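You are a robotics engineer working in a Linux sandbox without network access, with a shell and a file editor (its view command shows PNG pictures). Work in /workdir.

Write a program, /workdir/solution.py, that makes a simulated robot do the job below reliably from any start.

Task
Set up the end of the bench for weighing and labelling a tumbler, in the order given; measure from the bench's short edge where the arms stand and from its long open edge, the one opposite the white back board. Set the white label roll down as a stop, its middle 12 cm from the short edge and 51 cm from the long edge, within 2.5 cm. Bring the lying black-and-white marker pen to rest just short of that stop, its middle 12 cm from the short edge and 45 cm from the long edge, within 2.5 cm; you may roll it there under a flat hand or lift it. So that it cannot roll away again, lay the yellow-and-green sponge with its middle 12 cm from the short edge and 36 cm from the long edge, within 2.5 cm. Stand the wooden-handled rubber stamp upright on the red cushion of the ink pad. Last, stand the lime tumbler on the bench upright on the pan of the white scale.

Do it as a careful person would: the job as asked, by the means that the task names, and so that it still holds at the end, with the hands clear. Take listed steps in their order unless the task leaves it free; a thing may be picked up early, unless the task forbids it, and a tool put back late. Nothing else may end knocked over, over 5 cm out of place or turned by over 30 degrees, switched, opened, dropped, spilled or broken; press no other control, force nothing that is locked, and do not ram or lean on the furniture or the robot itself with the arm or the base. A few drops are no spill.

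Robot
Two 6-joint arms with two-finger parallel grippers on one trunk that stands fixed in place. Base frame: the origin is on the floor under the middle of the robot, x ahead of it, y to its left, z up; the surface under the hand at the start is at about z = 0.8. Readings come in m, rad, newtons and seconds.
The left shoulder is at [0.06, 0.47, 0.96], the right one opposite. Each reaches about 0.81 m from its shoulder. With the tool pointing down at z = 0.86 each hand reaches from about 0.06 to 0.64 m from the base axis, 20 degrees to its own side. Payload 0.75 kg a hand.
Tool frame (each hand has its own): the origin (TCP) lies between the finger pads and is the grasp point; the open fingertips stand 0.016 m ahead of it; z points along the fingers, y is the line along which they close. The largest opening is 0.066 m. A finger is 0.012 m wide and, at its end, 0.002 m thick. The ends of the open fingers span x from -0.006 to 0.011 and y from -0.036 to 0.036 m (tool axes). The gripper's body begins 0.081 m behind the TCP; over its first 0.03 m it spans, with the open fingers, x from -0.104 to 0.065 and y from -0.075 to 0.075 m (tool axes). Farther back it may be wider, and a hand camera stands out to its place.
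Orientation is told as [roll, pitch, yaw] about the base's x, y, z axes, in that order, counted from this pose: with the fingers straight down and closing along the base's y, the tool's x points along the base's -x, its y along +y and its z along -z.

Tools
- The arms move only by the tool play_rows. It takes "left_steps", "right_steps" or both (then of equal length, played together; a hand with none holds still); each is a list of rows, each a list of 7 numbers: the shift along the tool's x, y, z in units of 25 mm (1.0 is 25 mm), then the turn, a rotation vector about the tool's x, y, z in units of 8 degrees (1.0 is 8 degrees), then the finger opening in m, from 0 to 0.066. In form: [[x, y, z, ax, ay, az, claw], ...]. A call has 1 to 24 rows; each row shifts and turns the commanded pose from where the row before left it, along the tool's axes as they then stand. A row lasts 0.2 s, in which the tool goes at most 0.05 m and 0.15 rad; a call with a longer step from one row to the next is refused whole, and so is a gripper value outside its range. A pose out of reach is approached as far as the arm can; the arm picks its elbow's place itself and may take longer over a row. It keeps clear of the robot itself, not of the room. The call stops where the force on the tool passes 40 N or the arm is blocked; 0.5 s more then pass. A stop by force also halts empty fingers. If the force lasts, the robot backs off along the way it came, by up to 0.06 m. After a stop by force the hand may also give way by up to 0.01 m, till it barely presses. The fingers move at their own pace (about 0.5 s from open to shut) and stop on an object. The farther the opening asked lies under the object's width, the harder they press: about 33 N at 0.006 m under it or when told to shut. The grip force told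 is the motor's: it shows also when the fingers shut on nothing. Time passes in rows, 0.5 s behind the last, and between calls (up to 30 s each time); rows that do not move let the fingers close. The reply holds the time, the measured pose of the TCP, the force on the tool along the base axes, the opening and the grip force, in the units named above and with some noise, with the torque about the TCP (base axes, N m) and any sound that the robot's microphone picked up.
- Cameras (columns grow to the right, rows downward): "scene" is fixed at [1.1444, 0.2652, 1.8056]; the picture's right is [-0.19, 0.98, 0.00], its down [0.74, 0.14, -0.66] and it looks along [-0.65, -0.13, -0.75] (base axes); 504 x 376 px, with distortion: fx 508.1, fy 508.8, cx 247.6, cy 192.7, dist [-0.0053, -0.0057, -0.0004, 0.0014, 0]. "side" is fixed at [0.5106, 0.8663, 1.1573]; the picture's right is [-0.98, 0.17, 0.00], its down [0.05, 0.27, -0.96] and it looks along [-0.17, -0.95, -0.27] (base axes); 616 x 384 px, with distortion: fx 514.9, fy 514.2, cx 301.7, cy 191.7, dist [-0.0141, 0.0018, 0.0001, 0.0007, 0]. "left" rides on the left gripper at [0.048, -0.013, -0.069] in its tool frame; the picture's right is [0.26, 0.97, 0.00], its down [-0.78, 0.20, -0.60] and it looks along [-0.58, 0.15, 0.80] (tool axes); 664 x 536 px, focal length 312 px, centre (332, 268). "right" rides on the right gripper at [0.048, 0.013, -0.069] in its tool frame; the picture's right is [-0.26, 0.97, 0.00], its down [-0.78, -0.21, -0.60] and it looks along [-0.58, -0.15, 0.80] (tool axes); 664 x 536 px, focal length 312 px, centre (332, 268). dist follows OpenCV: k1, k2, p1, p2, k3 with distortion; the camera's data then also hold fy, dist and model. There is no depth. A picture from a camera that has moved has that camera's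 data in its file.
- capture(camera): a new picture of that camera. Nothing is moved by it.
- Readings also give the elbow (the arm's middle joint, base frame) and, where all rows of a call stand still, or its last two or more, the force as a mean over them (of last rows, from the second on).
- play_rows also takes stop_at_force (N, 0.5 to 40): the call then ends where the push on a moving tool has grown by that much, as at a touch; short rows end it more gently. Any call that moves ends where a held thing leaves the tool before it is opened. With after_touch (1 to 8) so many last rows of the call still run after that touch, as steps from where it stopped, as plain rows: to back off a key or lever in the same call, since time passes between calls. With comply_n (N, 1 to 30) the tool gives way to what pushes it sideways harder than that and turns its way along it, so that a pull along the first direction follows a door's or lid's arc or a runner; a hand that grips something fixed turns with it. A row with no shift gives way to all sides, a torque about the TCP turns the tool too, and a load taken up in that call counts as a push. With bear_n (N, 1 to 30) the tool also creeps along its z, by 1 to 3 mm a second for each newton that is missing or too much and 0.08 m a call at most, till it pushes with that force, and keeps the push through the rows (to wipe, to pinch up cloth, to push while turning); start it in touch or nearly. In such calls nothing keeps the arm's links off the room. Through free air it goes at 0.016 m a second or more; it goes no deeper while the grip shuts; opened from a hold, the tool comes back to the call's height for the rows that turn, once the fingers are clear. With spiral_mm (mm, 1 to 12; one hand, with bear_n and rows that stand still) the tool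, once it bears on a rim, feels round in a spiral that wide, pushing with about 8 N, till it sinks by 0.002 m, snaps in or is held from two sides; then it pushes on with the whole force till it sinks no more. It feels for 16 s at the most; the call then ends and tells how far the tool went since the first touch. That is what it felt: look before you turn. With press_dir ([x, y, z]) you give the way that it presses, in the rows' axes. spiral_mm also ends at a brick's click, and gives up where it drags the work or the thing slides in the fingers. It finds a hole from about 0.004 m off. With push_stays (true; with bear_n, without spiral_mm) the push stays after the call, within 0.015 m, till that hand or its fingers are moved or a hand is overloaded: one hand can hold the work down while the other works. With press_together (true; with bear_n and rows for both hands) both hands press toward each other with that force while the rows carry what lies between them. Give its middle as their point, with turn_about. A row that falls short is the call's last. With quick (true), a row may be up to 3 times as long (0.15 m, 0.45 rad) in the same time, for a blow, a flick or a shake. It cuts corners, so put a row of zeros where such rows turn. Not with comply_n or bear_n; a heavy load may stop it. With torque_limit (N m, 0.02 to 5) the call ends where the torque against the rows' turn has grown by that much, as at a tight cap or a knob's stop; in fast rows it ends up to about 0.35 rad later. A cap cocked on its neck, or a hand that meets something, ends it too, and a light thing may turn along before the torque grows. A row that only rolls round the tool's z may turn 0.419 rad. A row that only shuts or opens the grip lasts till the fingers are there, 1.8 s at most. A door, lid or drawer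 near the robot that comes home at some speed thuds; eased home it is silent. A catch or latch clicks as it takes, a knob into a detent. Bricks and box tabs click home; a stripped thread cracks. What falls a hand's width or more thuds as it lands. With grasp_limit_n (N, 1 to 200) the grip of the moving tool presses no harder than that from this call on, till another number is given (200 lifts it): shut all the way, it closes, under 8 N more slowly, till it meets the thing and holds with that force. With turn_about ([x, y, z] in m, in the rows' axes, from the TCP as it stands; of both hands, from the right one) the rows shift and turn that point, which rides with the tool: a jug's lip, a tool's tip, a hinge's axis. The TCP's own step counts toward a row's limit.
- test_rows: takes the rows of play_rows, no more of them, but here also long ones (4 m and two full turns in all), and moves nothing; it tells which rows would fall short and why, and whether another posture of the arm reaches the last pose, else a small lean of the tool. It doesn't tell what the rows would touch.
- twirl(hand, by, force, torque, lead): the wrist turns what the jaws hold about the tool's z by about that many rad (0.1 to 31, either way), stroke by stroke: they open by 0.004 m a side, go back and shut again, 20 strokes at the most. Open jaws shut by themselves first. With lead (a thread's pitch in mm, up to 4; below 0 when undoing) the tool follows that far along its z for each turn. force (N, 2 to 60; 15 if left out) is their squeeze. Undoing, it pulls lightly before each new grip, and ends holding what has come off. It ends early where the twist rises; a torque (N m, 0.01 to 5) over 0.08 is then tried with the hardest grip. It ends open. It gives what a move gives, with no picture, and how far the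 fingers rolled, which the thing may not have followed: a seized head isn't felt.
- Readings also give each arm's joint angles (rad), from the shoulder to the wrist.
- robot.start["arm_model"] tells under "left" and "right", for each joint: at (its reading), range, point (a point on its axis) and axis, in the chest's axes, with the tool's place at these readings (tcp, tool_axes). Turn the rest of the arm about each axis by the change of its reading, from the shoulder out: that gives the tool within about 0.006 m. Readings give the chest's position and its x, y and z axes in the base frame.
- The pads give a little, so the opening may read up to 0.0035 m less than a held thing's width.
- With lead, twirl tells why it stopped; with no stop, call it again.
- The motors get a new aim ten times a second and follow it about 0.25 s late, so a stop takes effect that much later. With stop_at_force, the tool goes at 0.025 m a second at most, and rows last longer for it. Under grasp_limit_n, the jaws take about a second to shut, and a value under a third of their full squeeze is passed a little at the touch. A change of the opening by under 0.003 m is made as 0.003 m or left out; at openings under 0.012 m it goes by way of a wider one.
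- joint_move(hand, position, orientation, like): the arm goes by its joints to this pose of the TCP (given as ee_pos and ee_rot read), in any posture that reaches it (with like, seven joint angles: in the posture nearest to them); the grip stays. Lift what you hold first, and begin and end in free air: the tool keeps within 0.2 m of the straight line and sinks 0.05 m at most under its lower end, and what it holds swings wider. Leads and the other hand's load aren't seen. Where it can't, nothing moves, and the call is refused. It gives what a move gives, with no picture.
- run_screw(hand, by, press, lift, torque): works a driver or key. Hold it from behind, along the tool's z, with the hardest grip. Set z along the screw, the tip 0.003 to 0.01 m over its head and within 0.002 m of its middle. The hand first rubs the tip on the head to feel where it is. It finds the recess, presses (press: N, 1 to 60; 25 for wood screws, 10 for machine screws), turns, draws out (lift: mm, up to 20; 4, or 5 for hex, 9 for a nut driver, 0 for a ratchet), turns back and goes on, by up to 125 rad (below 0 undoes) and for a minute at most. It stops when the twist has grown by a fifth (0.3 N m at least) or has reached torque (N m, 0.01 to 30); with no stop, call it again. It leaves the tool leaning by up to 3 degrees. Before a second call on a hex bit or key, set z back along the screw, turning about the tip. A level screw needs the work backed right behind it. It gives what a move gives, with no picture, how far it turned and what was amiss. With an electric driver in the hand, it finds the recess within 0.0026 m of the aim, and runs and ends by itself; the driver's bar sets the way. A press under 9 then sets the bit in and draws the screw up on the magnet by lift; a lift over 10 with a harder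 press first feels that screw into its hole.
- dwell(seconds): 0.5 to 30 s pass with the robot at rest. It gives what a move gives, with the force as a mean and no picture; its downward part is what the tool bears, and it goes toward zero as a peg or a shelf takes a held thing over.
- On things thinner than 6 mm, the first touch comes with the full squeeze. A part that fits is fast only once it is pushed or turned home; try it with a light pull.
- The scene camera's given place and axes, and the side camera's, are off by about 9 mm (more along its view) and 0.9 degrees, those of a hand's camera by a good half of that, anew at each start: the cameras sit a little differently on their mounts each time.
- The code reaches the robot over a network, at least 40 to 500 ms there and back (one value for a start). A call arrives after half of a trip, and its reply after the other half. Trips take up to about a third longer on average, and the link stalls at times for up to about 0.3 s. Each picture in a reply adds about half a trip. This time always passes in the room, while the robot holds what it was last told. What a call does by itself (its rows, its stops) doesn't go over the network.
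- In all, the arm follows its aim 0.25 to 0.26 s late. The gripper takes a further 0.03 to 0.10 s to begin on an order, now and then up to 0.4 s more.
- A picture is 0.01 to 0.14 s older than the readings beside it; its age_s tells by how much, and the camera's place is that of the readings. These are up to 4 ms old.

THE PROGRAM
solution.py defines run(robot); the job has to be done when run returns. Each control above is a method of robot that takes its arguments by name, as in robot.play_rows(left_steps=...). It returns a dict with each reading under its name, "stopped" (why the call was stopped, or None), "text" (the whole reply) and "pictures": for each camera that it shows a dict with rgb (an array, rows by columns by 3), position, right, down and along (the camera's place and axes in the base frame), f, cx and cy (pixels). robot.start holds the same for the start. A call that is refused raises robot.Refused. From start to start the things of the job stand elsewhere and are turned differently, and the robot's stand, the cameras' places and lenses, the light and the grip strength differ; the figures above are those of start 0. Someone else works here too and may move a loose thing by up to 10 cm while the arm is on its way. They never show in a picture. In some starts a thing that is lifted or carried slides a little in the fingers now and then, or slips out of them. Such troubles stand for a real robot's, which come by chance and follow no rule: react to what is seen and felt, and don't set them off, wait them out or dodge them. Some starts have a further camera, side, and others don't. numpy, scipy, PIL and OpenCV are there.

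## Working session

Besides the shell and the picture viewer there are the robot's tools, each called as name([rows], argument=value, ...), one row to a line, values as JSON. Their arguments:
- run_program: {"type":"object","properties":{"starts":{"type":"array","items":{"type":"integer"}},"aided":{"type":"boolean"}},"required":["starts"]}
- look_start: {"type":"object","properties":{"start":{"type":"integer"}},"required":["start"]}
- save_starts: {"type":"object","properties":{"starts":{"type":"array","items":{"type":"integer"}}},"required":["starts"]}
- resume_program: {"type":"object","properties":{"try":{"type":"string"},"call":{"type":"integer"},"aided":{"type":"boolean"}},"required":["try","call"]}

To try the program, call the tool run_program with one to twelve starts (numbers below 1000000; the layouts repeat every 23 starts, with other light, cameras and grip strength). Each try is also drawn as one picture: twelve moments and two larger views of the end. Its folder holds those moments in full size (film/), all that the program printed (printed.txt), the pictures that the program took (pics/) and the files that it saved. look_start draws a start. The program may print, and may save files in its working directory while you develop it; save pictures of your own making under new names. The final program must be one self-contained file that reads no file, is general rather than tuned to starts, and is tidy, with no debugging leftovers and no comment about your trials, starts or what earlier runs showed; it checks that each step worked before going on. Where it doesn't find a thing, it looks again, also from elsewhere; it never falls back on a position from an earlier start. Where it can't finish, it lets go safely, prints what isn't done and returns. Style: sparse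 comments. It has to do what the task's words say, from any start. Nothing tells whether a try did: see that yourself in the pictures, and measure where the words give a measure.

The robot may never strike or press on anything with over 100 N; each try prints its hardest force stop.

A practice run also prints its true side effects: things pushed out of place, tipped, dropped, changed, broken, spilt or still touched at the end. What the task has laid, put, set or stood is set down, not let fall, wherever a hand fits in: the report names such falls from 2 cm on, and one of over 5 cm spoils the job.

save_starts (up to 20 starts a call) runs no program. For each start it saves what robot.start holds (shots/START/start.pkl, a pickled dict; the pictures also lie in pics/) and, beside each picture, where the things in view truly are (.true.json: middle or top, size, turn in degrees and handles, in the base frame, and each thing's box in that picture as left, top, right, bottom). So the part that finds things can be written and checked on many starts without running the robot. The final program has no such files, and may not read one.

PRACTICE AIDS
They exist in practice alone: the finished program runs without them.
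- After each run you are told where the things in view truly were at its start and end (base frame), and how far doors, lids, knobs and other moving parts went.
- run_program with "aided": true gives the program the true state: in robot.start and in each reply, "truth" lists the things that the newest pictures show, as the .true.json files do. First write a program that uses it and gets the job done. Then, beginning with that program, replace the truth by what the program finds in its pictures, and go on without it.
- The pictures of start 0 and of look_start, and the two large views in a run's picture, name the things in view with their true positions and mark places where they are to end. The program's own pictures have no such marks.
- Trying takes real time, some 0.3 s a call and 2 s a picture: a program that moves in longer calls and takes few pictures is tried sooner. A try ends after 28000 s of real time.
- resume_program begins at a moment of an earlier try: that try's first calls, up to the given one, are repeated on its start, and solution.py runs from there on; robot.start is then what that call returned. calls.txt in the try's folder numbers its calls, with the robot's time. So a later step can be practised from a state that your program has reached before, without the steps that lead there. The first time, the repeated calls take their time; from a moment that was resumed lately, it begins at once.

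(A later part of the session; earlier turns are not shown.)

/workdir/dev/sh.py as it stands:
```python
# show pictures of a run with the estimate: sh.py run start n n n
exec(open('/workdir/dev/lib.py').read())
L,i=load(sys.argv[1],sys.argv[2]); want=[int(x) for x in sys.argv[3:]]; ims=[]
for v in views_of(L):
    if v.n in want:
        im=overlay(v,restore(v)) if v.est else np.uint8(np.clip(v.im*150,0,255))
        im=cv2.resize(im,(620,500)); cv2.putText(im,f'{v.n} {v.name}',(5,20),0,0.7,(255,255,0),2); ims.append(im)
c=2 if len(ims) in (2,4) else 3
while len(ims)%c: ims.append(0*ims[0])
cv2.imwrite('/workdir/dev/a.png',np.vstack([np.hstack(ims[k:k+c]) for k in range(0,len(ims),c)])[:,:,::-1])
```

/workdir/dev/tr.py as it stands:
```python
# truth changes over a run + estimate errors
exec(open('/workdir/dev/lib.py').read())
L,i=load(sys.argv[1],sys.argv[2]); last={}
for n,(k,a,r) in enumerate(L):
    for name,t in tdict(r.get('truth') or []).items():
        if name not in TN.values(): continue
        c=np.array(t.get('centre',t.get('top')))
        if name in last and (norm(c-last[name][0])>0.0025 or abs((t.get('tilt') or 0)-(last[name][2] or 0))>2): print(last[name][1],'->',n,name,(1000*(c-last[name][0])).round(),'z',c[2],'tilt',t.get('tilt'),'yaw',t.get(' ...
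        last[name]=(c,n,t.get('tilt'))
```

run_program(starts=[17,19,20,21,22,25,27,28,39,33], aided=true)

```text
start 17: the program ran to its end; ended at 333 s after 159 calls; force stops 0; side effects: none; picture: runs/021_start17/film.png
truly, at the start (base frame, m): label roll middle [0.386, -0.399, 0.822], turned -23.0 degrees; marker pen middle [0.391, -0.11, 0.809], turned 0.0 degrees; sponge middle [0.509, 0.079, 0.816]; rubber stamp middle [0.482, -0.326, 0.839], turned -1.0 degrees; ink pad top [0.744, -0.402, 0.814], turned 24.0 degrees; lime travel tumbler middle [0.549, -0.177, 0.897], turned -69.0 degrees; kitchen scale pan top [0.686, -0.148, 0.818], turned -180.0 degrees; tumbler lid middle [0.549, -0.177, 0.985], turned -69.0 degrees; kitchen scale tare button middle [0.631, -0.044, 0.819], slid to -0.0 (shut 0.0, open 0.002); kitchen scale middle [0.686, -0.13, 0.809], turned -180.0 degrees
truly, at the end (base frame, m): label roll middle [0.35, -0.25, 0.822], turned -24.0 degrees; marker pen middle [0.349, -0.187, 0.809], turned 0.0 degrees; sponge middle [0.351, -0.107, 0.816]; rubber stamp middle [0.746, -0.404, 0.853], turned 24.0 degrees; ink pad top [0.744, -0.402, 0.814], turned 24.0 degrees; lime travel tumbler middle [0.689, -0.151, 0.915], turned -50.0 degrees; kitchen scale pan top [0.686, -0.148, 0.818], turned 180.0 degrees
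truly, parts that move: kitchen scale tare button slides from 0 (shut) to 2 (open) mm: -0 at the start, -0 to -0 on the way, -0 at the end; top drawer unit drawer slides from 0 (shut) to 455 (open) mm: 0 at the start, 0 to 0 on the way, 0 at the end; right counter flask box lid turns from 0 (shut) to 170 (open) degrees: -0 at the start, -0 to -0 on the way, -0 at the end
All five things are in place.
calls 159 pictures 56 cpu 34

start 19: the program ran to its end; ended at 286 s after 144 calls; force stops 0; side effects: none; picture: runs/021_start19/film.png
truly, at the start (base frame, m): label roll middle [0.347, -0.288, 0.822], turned -71.0 degrees; marker pen middle [0.488, 0.051, 0.809], turned 0.0 degrees; sponge middle [0.488, 0.179, 0.816]; rubber stamp middle [0.516, -0.211, 0.839], turned -89.0 degrees; ink pad top [0.631, -0.332, 0.814], turned 106.0 degrees; lime travel tumbler middle [0.523, -0.087, 0.897], turned 0.0 degrees; kitchen scale pan top [0.655, -0.098, 0.818], turned 180.0 degrees; tumbler lid middle [0.523, -0.087, 0.985], turned 0.0 degrees; kitchen scale tare button middle [0.6, 0.006, 0.819], slid to -0.0 (shut 0.0, open 0.002); kitchen scale middle [0.655, -0.08, 0.809], turned 180.0 degrees; ink pad middle [0.596, -0.342, 0.808], turned 106.0 degrees
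truly, at the end (base frame, m): label roll middle [0.351, -0.205, 0.822], turned -70.0 degrees; marker pen middle [0.352, -0.144, 0.809], turned -6.0 degrees; sponge middle [0.349, -0.06, 0.816]; rubber stamp middle [0.636, -0.331, 0.853], turned -84.0 degrees; ink pad top [0.631, -0.332, 0.814], turned 106.0 degrees; lime travel tumbler middle [0.654, -0.101, 0.915], turned 18.0 degrees; kitchen scale pan top [0.655, -0.098, 0.818], turned 180.0 degrees
truly, parts that move: kitchen scale tare button slides from 0 (shut) to 2 (open) mm: -0 at the start, -0 to -0 on the way, -0 at the end; top drawer unit drawer slides from 0 (shut) to 455 (open) mm: 0 at the start, 0 to 0 on the way, 0 at the end; right counter flask box lid turns from 0 (shut) to 170 (open) degrees: -0 at the start, -0 to -0 on the way, -0 at the end
All five things are in place.
calls 144 pictures 55 cpu 36

start 20: the program ran to its end; ended at 328 s after 153 calls; force stops 0; side effects: none; picture: runs/021_start20/film.png
truly, at the start (base frame, m): label roll middle [0.286, -0.36, 0.822], turned 137.0 degrees; bench top top [0.95, -0.24, 0.8], turned -90.0 degrees; marker pen middle [0.371, -0.085, 0.809], turned 0.0 degrees; sponge middle [0.446, 0.043, 0.816]; rubber stamp middle [0.521, -0.407, 0.839], turned -78.0 degrees; ink pad top [0.661, -0.352, 0.814], turned -103.0 degrees; lime travel tumbler middle [0.47, -0.187, 0.897], turned 129.0 degrees; kitchen scale pan top [0.694, -0.148, 0.818], turned -180.0 degrees; tumbler lid middle [0.47, -0.187, 0.985], turned 129.0 degrees; kitchen scale tare button middle [0.639, -0.044, 0.819], slid to -0.0 (shut 0.0, open 0.002)
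truly, at the end (base frame, m): label roll middle [0.354, -0.258, 0.822], turned 137.0 degrees; bench top top [0.95, -0.24, 0.8], turned -90.0 degrees; marker pen middle [0.357, -0.19, 0.809], turned 1.0 degrees; sponge middle [0.348, -0.108, 0.816]; rubber stamp middle [0.662, -0.355, 0.853], turned -95.0 degrees; ink pad top [0.661, -0.352, 0.814], turned -103.0 degrees; lime travel tumbler middle [0.702, -0.151, 0.915], turned 147.0 degrees; kitchen scale pan top [0.694, -0.148, 0.818], turned -180.0 degrees
truly, parts that move: kitchen scale tare button slides from 0 (shut) to 2 (open) mm: -0 at the start, -0 to -0 on the way, -0 at the end; top drawer unit drawer slides from 0 (shut) to 455 (open) mm: 0 at the start, 0 to 0 on the way, 0 at the end; right counter flask box lid turns from 0 (shut) to 170 (open) degrees: -0 at the start, -0 to -0 on the way, -0 at the end
107   REFUGE False [-6.9, 0.4, -18.7, 1.7, 5.3, -7.6]
All five things are in place.
calls 153 pictures 59 cpu 37

start 21: the program ran to its end; ended at 123 s after 64 calls; force stops 0; side effects: none; picture: runs/021_start21/film.png
truly, at the start (base frame, m): label roll middle [0.304, -0.381, 0.822], turned -26.0 degrees; bench top top [0.95, -0.19, 0.8], turned -90.0 degrees; marker pen middle [0.495, 0.021, 0.809], turned 0.0 degrees; sponge middle [0.614, 0.097, 0.816]; rubber stamp middle [0.493, -0.287, 0.839], turned -63.0 degrees; ink pad top [0.653, -0.368, 0.814], turned -75.0 degrees; lime travel tumbler middle [0.545, -0.098, 0.897], turned 79.0 degrees; kitchen scale pan top [0.679, -0.098, 0.818], turned 180.0 degrees; tumbler lid middle [0.545, -0.098, 0.985], turned 79.0 degrees; kitchen scale tare button middle [0.624, 0.006, 0.819], slid to -0.0 (shut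 0.0, open 0.002); kitchen scale middle [0.679, -0.08, 0.809], turned 180.0 degrees
truly, at the end (base frame, m): label roll middle [0.352, -0.204, 0.822], turned -26.0 degrees; bench top top [0.95, -0.19, 0.8], turned -90.0 degrees; marker pen middle [0.344, -0.144, 0.809], turned -7.0 degrees; sponge middle [0.614, 0.097, 0.816]; rubber stamp middle [0.493, -0.287, 0.839], turned -63.0 degrees; ink pad top [0.653, -0.368, 0.814], turned -75.0 degrees; lime travel tumbler middle [0.545, -0.098, 0.897], turned 79.0 degrees; kitchen scale pan top [0.679, -0.098, 0.818], turned 180.0 degrees; tumbler lid middle [0.545, -0.098, 0.985], turned 79.0 degrees
truly, parts that move: kitchen scale tare button slides from 0 (shut) to 2 (open) mm: -0 at the start, -0 to -0 on the way, -0 at the end; top drawer unit drawer slides from 0 (shut) to 455 (open) mm: 0 at the start, 0 to 0 on the way, 0 at the end
Stopped: there is no way to take the sponge
Not done: lay the sponge before the pen; stand the stamp on the ink pad's cushion; stand the tumbler on the scale
calls 64 pictures 24 cpu 18

start 22: the program ran to its end; ended at 332 s after 165 calls; force stops 1, the hardest at 40 N; side effects: none; picture: runs/021_start22/film.png
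truly, at the start (base frame, m): label roll middle [0.347, -0.281, 0.822], turned 158.0 degrees; bench top top [1.0, -0.14, 0.8], turned -90.0 degrees; marker pen middle [0.366, -0.02, 0.809], turned 0.0 degrees; sponge middle [0.407, 0.105, 0.816]; rubber stamp middle [0.447, -0.285, 0.839], turned 62.0 degrees; ink pad top [0.621, -0.303, 0.814], turned -102.0 degrees; lime travel tumbler middle [0.521, 0.022, 0.897], turned -5.0 degrees; kitchen scale pan top [0.655, -0.082, 0.818], turned 180.0 degrees; tumbler lid middle [0.521, 0.022, 0.985], turned -5.0 degrees; ink pad middle [0.657, -0.31, 0.808], turned -102.0 degrees; tumbler lid middle [0.83, -0.334, 0.985], turned 180.0 degrees; kitchen scale tare button middle [0.6, 0.022, 0.819], slid to -0.0 (shut 0.0, open 0.002); travel tumbler middle [0.83, -0.334, 0.897], turned 180.0 degrees
truly, at the end (base frame, m): label roll middle [0.405, -0.166, 0.822], turned 159.0 degrees; bench top top [1.0, -0.14, 0.8], turned -90.0 degrees; marker pen middle [0.401, -0.091, 0.809], turned 0.0 degrees; sponge middle [0.399, -0.006, 0.816]; rubber stamp middle [0.624, -0.304, 0.853], turned 78.0 degrees; ink pad top [0.622, -0.303, 0.814], turned -102.0 degrees; lime travel tumbler middle [0.658, -0.082, 0.915], turned -5.0 degrees; kitchen scale pan top [0.655, -0.082, 0.818], turned 180.0 degrees
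truly, parts that move: kitchen scale tare button slides from 0 (shut) to 2 (open) mm: -0 at the start, -0 to -0 on the way, -0 at the end; top drawer unit drawer slides from 0 (shut) to 455 (open) mm: 0 at the start, 0 to 0 on the way, 0 at the end; right counter flask box lid turns from 0 (shut) to 170 (open) degrees: -0 at the start, -0 to -0 on the way, -0 at the end
152   REFUGE False [1.3, 1.8, -8.4, 0.4, -0.6, 0.1]
158 MISHAP stopped in row 4 (right hand): the force on the tool passed its limit at 40 N (the readings are fro
All five things are in place.
calls 165 pictures 58 cpu 38

start 25: the program ran to its end; ended at 195 s after 103 calls; force stops 0; side effects: none; picture: runs/021_start25/film.png
truly, at the start (base frame, m): label roll middle [0.305, -0.409, 0.822], turned 64.0 degrees; marker pen middle [0.301, -0.127, 0.809], turned 0.0 degrees; sponge middle [0.457, 0.06, 0.816]; rubber stamp middle [0.507, -0.362, 0.839], turned 84.0 degrees; ink pad top [0.597, -0.386, 0.814], turned -79.0 degrees; lime travel tumbler middle [0.52, -0.164, 0.897], turned -175.0 degrees; kitchen scale pan top [0.677, -0.148, 0.818], turned 180.0 degrees; tumbler lid middle [0.52, -0.164, 0.985], turned -175.0 degrees; kitchen scale tare button middle [0.622, -0.044, 0.819], slid to -0.0 (shut 0.0, open 0.002)
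truly, at the end (base frame, m): label roll middle [0.352, -0.263, 0.822], turned 65.0 degrees; marker pen middle [0.351, -0.2, 0.809], turned 1.0 degrees; sponge middle [0.457, 0.06, 0.816]; rubber stamp middle [0.507, -0.362, 0.839], turned 84.0 degrees; ink pad top [0.597, -0.386, 0.814], turned -79.0 degrees; lime travel tumbler middle [0.52, -0.164, 0.897], turned -175.0 degrees; kitchen scale pan top [0.677, -0.148, 0.818], turned 180.0 degrees; tumbler lid middle [0.52, -0.164, 0.985], turned -175.0 degrees
truly, parts that move: kitchen scale tare button slides from 0 (shut) to 2 (open) mm: -0 at the start, -0 to -0 on the way, -0 at the end; top drawer unit drawer slides from 0 (shut) to 455 (open) mm: 0 at the start, 0 to 0 on the way, 0 at the end
 64 MISHAP something has moved
 68 MISHAP something has moved
 72 MISHAP something has moved
 76 MISHAP something has moved
 80 MISHAP something has moved
 84 MISHAP something has moved
 88 MISHAP something has moved
 92 MISHAP something has moved
 96 MISHAP something has moved
100 MISHAP something has moved
Stopped: the sponge did not come to its place
Not done: lay the sponge before the pen; stand the stamp on the ink pad's cushion; stand the tumbler on the scale
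calls 103 pictures 54 cpu 55

start 27: the program ran to its end; ended at 289 s after 155 calls; force stops 0; side effects: none; picture: runs/021_start27/film.png
truly, at the start (base frame, m): label roll middle [0.394, -0.419, 0.822], turned 180.0 degrees; bench top top [0.95, -0.24, 0.8], turned -90.0 degrees; marker pen middle [0.422, -0.076, 0.809], turned 0.0 degrees; sponge middle [0.448, 0.137, 0.816]; rubber stamp middle [0.507, -0.392, 0.839], turned 149.0 degrees; ink pad top [0.63, -0.359, 0.814], turned -138.0 degrees; lime travel tumbler middle [0.47, -0.145, 0.897], turned -70.0 degrees; kitchen scale pan top [0.658, -0.148, 0.818], turned 180.0 degrees; tumbler lid middle [0.47, -0.145, 0.985], turned -70.0 degrees; ink pad middle [0.655, -0.386, 0.808], turned -138.0 degrees; kitchen scale tare button middle [0.603, -0.044, 0.819], slid to -0.0 (shut 0.0, open 0.002); tumbler lid middle [0.833, -0.4, 0.985], turned 180.0 degrees; kitchen scale middle [0.658, -0.13, 0.809], turned 180.0 degrees
truly, at the end (base frame, m): label roll middle [0.353, -0.259, 0.822], turned 178.0 degrees; bench top top [0.95, -0.24, 0.8], turned -90.0 degrees; marker pen middle [0.354, -0.2, 0.809], turned -5.0 degrees; sponge middle [0.351, -0.111, 0.816]; rubber stamp middle [0.637, -0.355, 0.853], turned -139.0 degrees; ink pad top [0.631, -0.359, 0.814], turned -138.0 degrees; lime travel tumbler middle [0.662, -0.149, 0.915], turned -52.0 degrees; kitchen scale pan top [0.658, -0.148, 0.818], turned 180.0 degrees
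truly, parts that move: kitchen scale tare button slides from 0 (shut) to 2 (open) mm: -0 at the start, -0 to -0 on the way, -0 at the end; top drawer unit drawer slides from 0 (shut) to 455 (open) mm: 0 at the start, 0 to 0 on the way, 0 at the end; right counter flask box lid turns from 0 (shut) to 170 (open) degrees: -0 at the start, -0 to -0 on the way, -0 at the end
 17 MISHAP something has moved
All five things are in place.
calls 155 pictures 60 cpu 40

start 28: the program ran to its end; ended at 423 s after 209 calls; force stops 0; side effects: none; picture: runs/021_start28/film.png
truly, at the start (base frame, m): label roll middle [0.445, -0.326, 0.822], turned 51.0 degrees; marker pen middle [0.406, -0.102, 0.809], turned 0.0 degrees; sponge middle [0.584, 0.115, 0.816]; rubber stamp middle [0.489, -0.213, 0.839], turned -132.0 degrees; ink pad top [0.617, -0.422, 0.814], turned -15.0 degrees; lime travel tumbler middle [0.539, -0.12, 0.897], turned -90.0 degrees; kitchen scale pan top [0.664, -0.148, 0.818], turned -180.0 degrees; tumbler lid middle [0.539, -0.12, 0.985], turned -90.0 degrees; kitchen scale tare button middle [0.609, -0.044, 0.819], slid to -0.0 (shut 0.0, open 0.002)
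truly, at the end (base frame, m): label roll middle [0.361, -0.262, 0.822], turned 56.0 degrees; marker pen middle [0.352, -0.208, 0.808], turned -6.0 degrees; sponge middle [0.349, -0.107, 0.816]; rubber stamp middle [0.615, -0.422, 0.853], turned 169.0 degrees; ink pad top [0.617, -0.422, 0.814], turned -15.0 degrees; lime travel tumbler middle [0.667, -0.148, 0.915], turned -90.0 degrees; kitchen scale pan top [0.664, -0.148, 0.818], turned -180.0 degrees
truly, parts that move: kitchen scale tare button slides from 0 (shut) to 2 (open) mm: -0 at the start, -0 to -0 on the way, -0 at the end; top drawer unit drawer slides from 0 (shut) to 455 (open) mm: 0 at the start, 0 to 0 on the way, 0 at the end; right counter flask box lid turns from 0 (shut) to 170 (open) degrees: -0 at the start, -0 to -0 on the way, -0 at the end
 39 MISHAP the pen is not where it was
139   REFUGE True [0.0, 0.0, -29.6, 5.0, 8.1, -0.0]
All five things are in place.
calls 209 pictures 77 cpu 47

start 39: the program ran to its end; ended at 421 s after 212 calls; force stops 0; side effects: none; picture: runs/021_start39/film.png
truly, at the start (base frame, m): label roll middle [0.418, -0.2, 0.822], turned -135.0 degrees; bench top top [0.95, -0.14, 0.8], turned -90.0 degrees; marker pen middle [0.365, 0.101, 0.809], turned 0.0 degrees; sponge middle [0.434, 0.207, 0.816]; rubber stamp middle [0.441, -0.284, 0.839], turned -174.0 degrees; ink pad top [0.605, -0.26, 0.814], turned -173.0 degrees; lime travel tumbler middle [0.493, -0.058, 0.897], turned -79.0 degrees; kitchen scale pan top [0.628, -0.048, 0.818], turned 180.0 degrees; tumbler lid middle [0.493, -0.058, 0.985], turned -79.0 degrees; ink pad middle [0.609, -0.296, 0.808], turned -173.0 degrees; kitchen scale middle [0.628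, -0.03, 0.809], turned 180.0 degrees; kitchen scale tare button middle [0.573, 0.056, 0.819], slid to -0.0 (shut 0.0, open 0.002); tumbler lid middle [0.803, -0.3, 0.985], turned 180.0 degrees
truly, at the end (base frame, m): label roll middle [0.35, -0.157, 0.822], turned -135.0 degrees; bench top top [0.95, -0.14, 0.8], turned -90.0 degrees; marker pen middle [0.348, -0.097, 0.809], turned -7.0 degrees; sponge middle [0.348, -0.006, 0.816]; rubber stamp middle [0.611, -0.26, 0.853], turned -171.0 degrees; ink pad top [0.605, -0.26, 0.814], turned -173.0 degrees; lime travel tumbler middle [0.63, -0.051, 0.915], turned -66.0 degrees; kitchen scale pan top [0.628, -0.048, 0.818], turned 180.0 degrees
truly, parts that move: kitchen scale tare button slides from 0 (shut) to 2 (open) mm: -0 at the start, -0 to -0 on the way, -0 at the end; top drawer unit drawer slides from 0 (shut) to 455 (open) mm: 0 at the start, 0 to 0 on the way, 0 at the end; right counter flask box lid turns from 0 (shut) to 170 (open) degrees: -0 at the start, -0 to -0 on the way, -0 at the end
 42 MISHAP the pen is not where it was
151   REFUGE False [2.6, -0.5, -22.2, 1.3, 0.7, 0.0]
170   REFUGE True [0.0, -0.0, -3.0, -0.4, -0.5, -0.0]
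All five things are in place.
calls 212 pictures 89 cpu 54

start 33: the program ran to its end; ended at 313 s after 145 calls; force stops 0; side effects: none; picture: runs/021_start33/film.png
truly, at the start (base frame, m): label roll middle [0.376, -0.411, 0.822], turned -46.0 degrees; bench top top [0.95, -0.24, 0.8], turned -90.0 degrees; marker pen middle [0.412, -0.061, 0.809], turned 0.0 degrees; sponge middle [0.574, 0.062, 0.816]; rubber stamp middle [0.462, -0.336, 0.839], turned 75.0 degrees; ink pad top [0.606, -0.328, 0.814], turned -151.0 degrees; lime travel tumbler middle [0.507, -0.173, 0.897], turned -92.0 degrees; kitchen scale pan top [0.652, -0.148, 0.818], turned 180.0 degrees; tumbler lid middle [0.507, -0.173, 0.985], turned -92.0 degrees; kitchen scale tare button middle [0.597, -0.044, 0.819], slid to -0.0 (shut 0.0, open 0.002); kitchen scale middle [0.652, -0.13, 0.809], turned 180.0 degrees; ink pad middle [0.624, -0.359, 0.808], turned -151.0 degrees
truly, at the end (base frame, m): label roll middle [0.35, -0.26, 0.822], turned -44.0 degrees; bench top top [0.95, -0.24, 0.8], turned -90.0 degrees; marker pen middle [0.353, -0.189, 0.809], turned 0.0 degrees; sponge middle [0.351, -0.106, 0.816]; rubber stamp middle [0.607, -0.327, 0.853], turned 31.0 degrees; ink pad top [0.606, -0.328, 0.814], turned -151.0 degrees; lime travel tumbler middle [0.652, -0.15, 0.915], turned -109.0 degrees; kitchen scale pan top [0.652, -0.148, 0.818], turned 180.0 degrees
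truly, parts that move: kitchen scale tare button slides from 0 (shut) to 2 (open) mm: -0 at the start, -0 to -0 on the way, -0 at the end; top drawer unit drawer slides from 0 (shut) to 455 (open) mm: 0 at the start, 0 to 0 on the way, 0 at the end; right counter flask box lid turns from 0 (shut) to 170 (open) degrees: -0 at the start, -0 to -0 on the way, -0 at the end
All five things are in place.
calls 145 pictures 56 cpu 36
```

```bash
cd /workdir; export OMP_NUM_THREADS=1 OPENBLAS_NUM_THREADS=1; echo 25; grep -v "    move" runs/021_start25/notes.txt | awk '$1>=58 && $1<=72' | cut -c1-160; echo 21; tail -8 runs/021_start21/notes.txt | cut -c1-160; echo 22; awk '$1>=146 && $1<=162' runs/021_start22/notes.txt | cut -c1-160; python dev/tr.py 21 22 | tail -9; echo 27; grep -v "    move" runs/021_start27/notes.txt | awk '$1>=10 && $1<=21' | cut -c1-160; python dev/sh.py 21 25 62 64 65 66
```

```text
25
 59   look right ro1.3 pe1.2 st1.1 pa1.4 tu1.3  [-2, 1, 0] [-1.7, 1.6, 0.9]
 60   look scene ro1.3 pe1.1 sp1.4 st1.1 pa1.4 tu1.4
 61   look side ro1.2 pe1.2 sp1.4 st1.1 pa1.4 tu1.4 sc1.3
 61 PLACED pen [1.4901, 0.6289, -0.2055]
 61    option sponge left [-0.0, 0.0, 38.0] -36.0 [0.0, 0.0, 0.0] 6.4027 0.2232
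 61 PLAN sponge left  [-0.0, 0.0, 38.0]
 64   look left SP1.4  [-1, 13, 6] [0.6, -4.3, 0.9]
 64 MISHAP something has moved
 65   look scene ro1.4 pe1.2 st1.1 pa1.4 tu1.4 SP1.4
 66   look side ro1.3 pe1.2 sp1.4 st1.1 pa1.4 tu1.4 sc1.3
 66    option sponge left [-0.0, 0.0, 38.0] -36.0 [0.0, 0.0, 0.0] 12.5262 0.2235
 66    option sponge left [-0.0, 0.0, 38.0] -36.0 [0.0, 0.0, 0.0] 12.5262 0.2235
 66    option sponge left [-0.0, 0.0, 38.0] -36.0 [0.0, 0.0, 0.0] 12.5262 0.2235
 66 PLAN sponge left  [-0.0, 0.0, 38.0]
 68   look left SP1.4  [-1, 14, 7] [-0.0, -4.2, 0.9]
 68 MISHAP something has moved
 69   look scene ro1.4 pe1.2 st1.1 pa1.4 tu1.4 SP1.4
 70   look side ro1.3 pe1.2 sp1.4 st1.2 pa1.4 tu1.4 sc1.3
 70    option sponge left [-0.0, 0.0, 38.0] -36.0 [0.0, 0.0, 0.0] 18.5884 0.2236
 70    option sponge left [-0.0, 0.0, 38.0] -36.0 [0.0, 0.0, 0.0] 18.5884 0.2236
 70    option sponge left [-0.0, 0.0, 38.0] -36.0 [0.0, 0.0, 0.0] 18.5884 0.2236
 70 PLAN sponge left  [-0.0, 0.0, 38.0]
 72   look left SP1.4  [-1, 12, 7] [-0.4, -4.2, 0.7]
 72 MISHAP something has moved
21
 56   set [-0.4818, 0.0157, -1.8572, -6.6306, 9.5404, -4.2842]
 59     move 0.01 miss [-0.5, 2.3, 5.1, 0.5, -0.5, 0.1]
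 60     move 0.015 miss [-0.9, -0.4, -0.3, -0.2, 0.0, 0.3]
 61   look right ro1.4 pe0.9 sp0.9 st1.2 tu1.4  [-5, 2, 1] [1.6, -0.4, -0.5]
 62   look scene ro1.4 pe1.2 sp1.4 st1.4 pa1.4 tu1.4 sc1.3
 63   look side ro1.3 pe1.1 sp1.4 st1.2 pa1.4 tu1.4 sc1.3
 63 PLACED pen [-7.8593, 3.6245, -0.1929]
 64     move 0.03 miss [-0.3, -1.2, -1.1, -1.0, -0.7, -0.3]
22
146     move 0.02 miss [-0.5, -1.9, 1.1, -0.1, 0.1, -0.1]
147   load 1.0151 0.7391 0.3833 1.0 0.0415
147   look right   [-1, -1, -1] [1.9, 0.9, -1.1]
147   held 0.0528 33.0 [0.5, 0.1, 0.5] [-0.3, -2.0, 0.4]
148     move 0.02 miss [-1.7, -0.8, 2.0, -0.2, -0.0, -0.0]
149   look scene ro1.4 pe1.2 sp1.4 sc1.3
150   load 0.9566 0.6818 0.3667 1.0 0.0113
150   look right   [-1, -1, -1] [1.9, 0.9, -1.1]
150   held 0.0528 32.7 [0.6, -0.0, 0.3] [-0.3, -1.6, 0.3]
151   STOPPED stopped in row 4 (right hand): the force on the tool passed its limit at 40 N (the readings are from after the stop); the commanded pose is now th
152   load 1.0154 0.7391 0.3833 1.0 0.0277
152   look right   [-1, -1, -1] [1.9, 0.9, -1.1]
152   held 0.0528 33.4 [1.0, -0.1, 0.1] [-0.4, -2.2, 0.4]
152   REFUGE False [1.3, 1.8, -8.4, 0.4, -0.6, 0.1]
153     move 0.004 miss [-0.7, -1.3, -3.2, -0.3, 0.4, -0.2]
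153   set [-0.7, -1.3, 2.8089, -6.0034, 7.0312, -4.2013]
156     move 0.01 miss [-1.2, 1.0, -3.2, 0.2, -0.2, 0.1]
157     move 0.015 miss [0.9, -0.0, -1.7, -0.0, 0.4, 0.0]
158   look right tu1.4  [-1, 0, 1] [2.1, 0.5, -1.4]
158 MISHAP stopped in row 4 (right hand): the force on the tool passed its limit at 40 N (the readings are from after the stop)
159   look scene ro1.4 pe1.2 sp1.4 st1.3 pa1.2 tu1.4 sc1.3
160   look side ro1.0 st1.1 tu1.4 sc1.3 pa0.8
160 PLACED tumbler [3.0147, -0.7968, -0.0507]
161     move 0.03 miss [-1.7, 0.4, 3.4, -1.0, -0.1, 0.3]
162   look scene ro1.4 pe1.2 sp1.4 st1.3 pa1.2 tu1.4 sc1.2
119 -> 120 rubber stamp [  2.   0. -10.] z 0.853 tilt 1 yaw 78.0
137 -> 138 lime travel tumbler [-2.  2. 19.] z 0.916 tilt 1 yaw -5.0
139 -> 140 lime travel tumbler [-13. -31.  17.] z 0.933 tilt 0 yaw 4.0
141 -> 142 lime travel tumbler [ 18. -32.   4.] z 0.937 tilt 0 yaw 4.0
143 -> 144 lime travel tumbler [ 48. -22.  -2.] z 0.935 tilt 0 yaw 0.0
145 -> 146 lime travel tumbler [52. -9. -1.] z 0.934 tilt 1 yaw -3.0
147 -> 148 lime travel tumbler [34. -8. -1.] z 0.933 tilt 1 yaw -5.0
150 -> 151 lime travel tumbler [-2. -3. -8.] z 0.926 tilt 0 yaw -5.0
152 -> 153 lime travel tumbler [  1.   2. -11.] z 0.915 tilt 0 yaw -5.0
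27
 10   look left ro1.3 pe0.5 sp1.4 pa1.4 tu1.4 sc1.3  [0, 9, 4] [0.1, -2.7, 6.1]
 11   look scene ro1.3 pe1.3 sp1.4 st1.1 pa1.4 tu1.4 sc1.3
 12   look side pe0.7 sp1.2 st0.8 pa1.3 tu1.4 sc1.3
 12    option roll right [105.0, 0.0, -30.0] 105.0 [0.0, 0.0, 0.0] 0.9918 0.1849
 12 PLAN roll right  [105.0, 0.0, -30.0]
 14   look right ro1.4 st1.2 pa1.3  [8, 7, 7] [-5.3, -2.9, 8.2]
 17   look right st1.2 RO1.2  [7, 7, 6] [-5.3, -2.7, 8.6]
 17 MISHAP something has moved
 18   look scene pe1.3 sp1.4 st1.1 pa1.4 tu1.3 sc1.3
 19   look side ro0.9 pe0.7 sp1.3 st0.8 pa1.3 tu1.4 sc1.3
 19    option roll right [16.0, 0.0, 0.0] 15.0 [0.0, 0.0, 0.0] 0.0395 0.0955
 19 PLAN roll right  [16.0, 0.0, -0.0]
 21   look right ro1.4 st1.1 pa1.2 sc0.9  [2, 0, -2] [-6.0, -3.0, 8.2]
```

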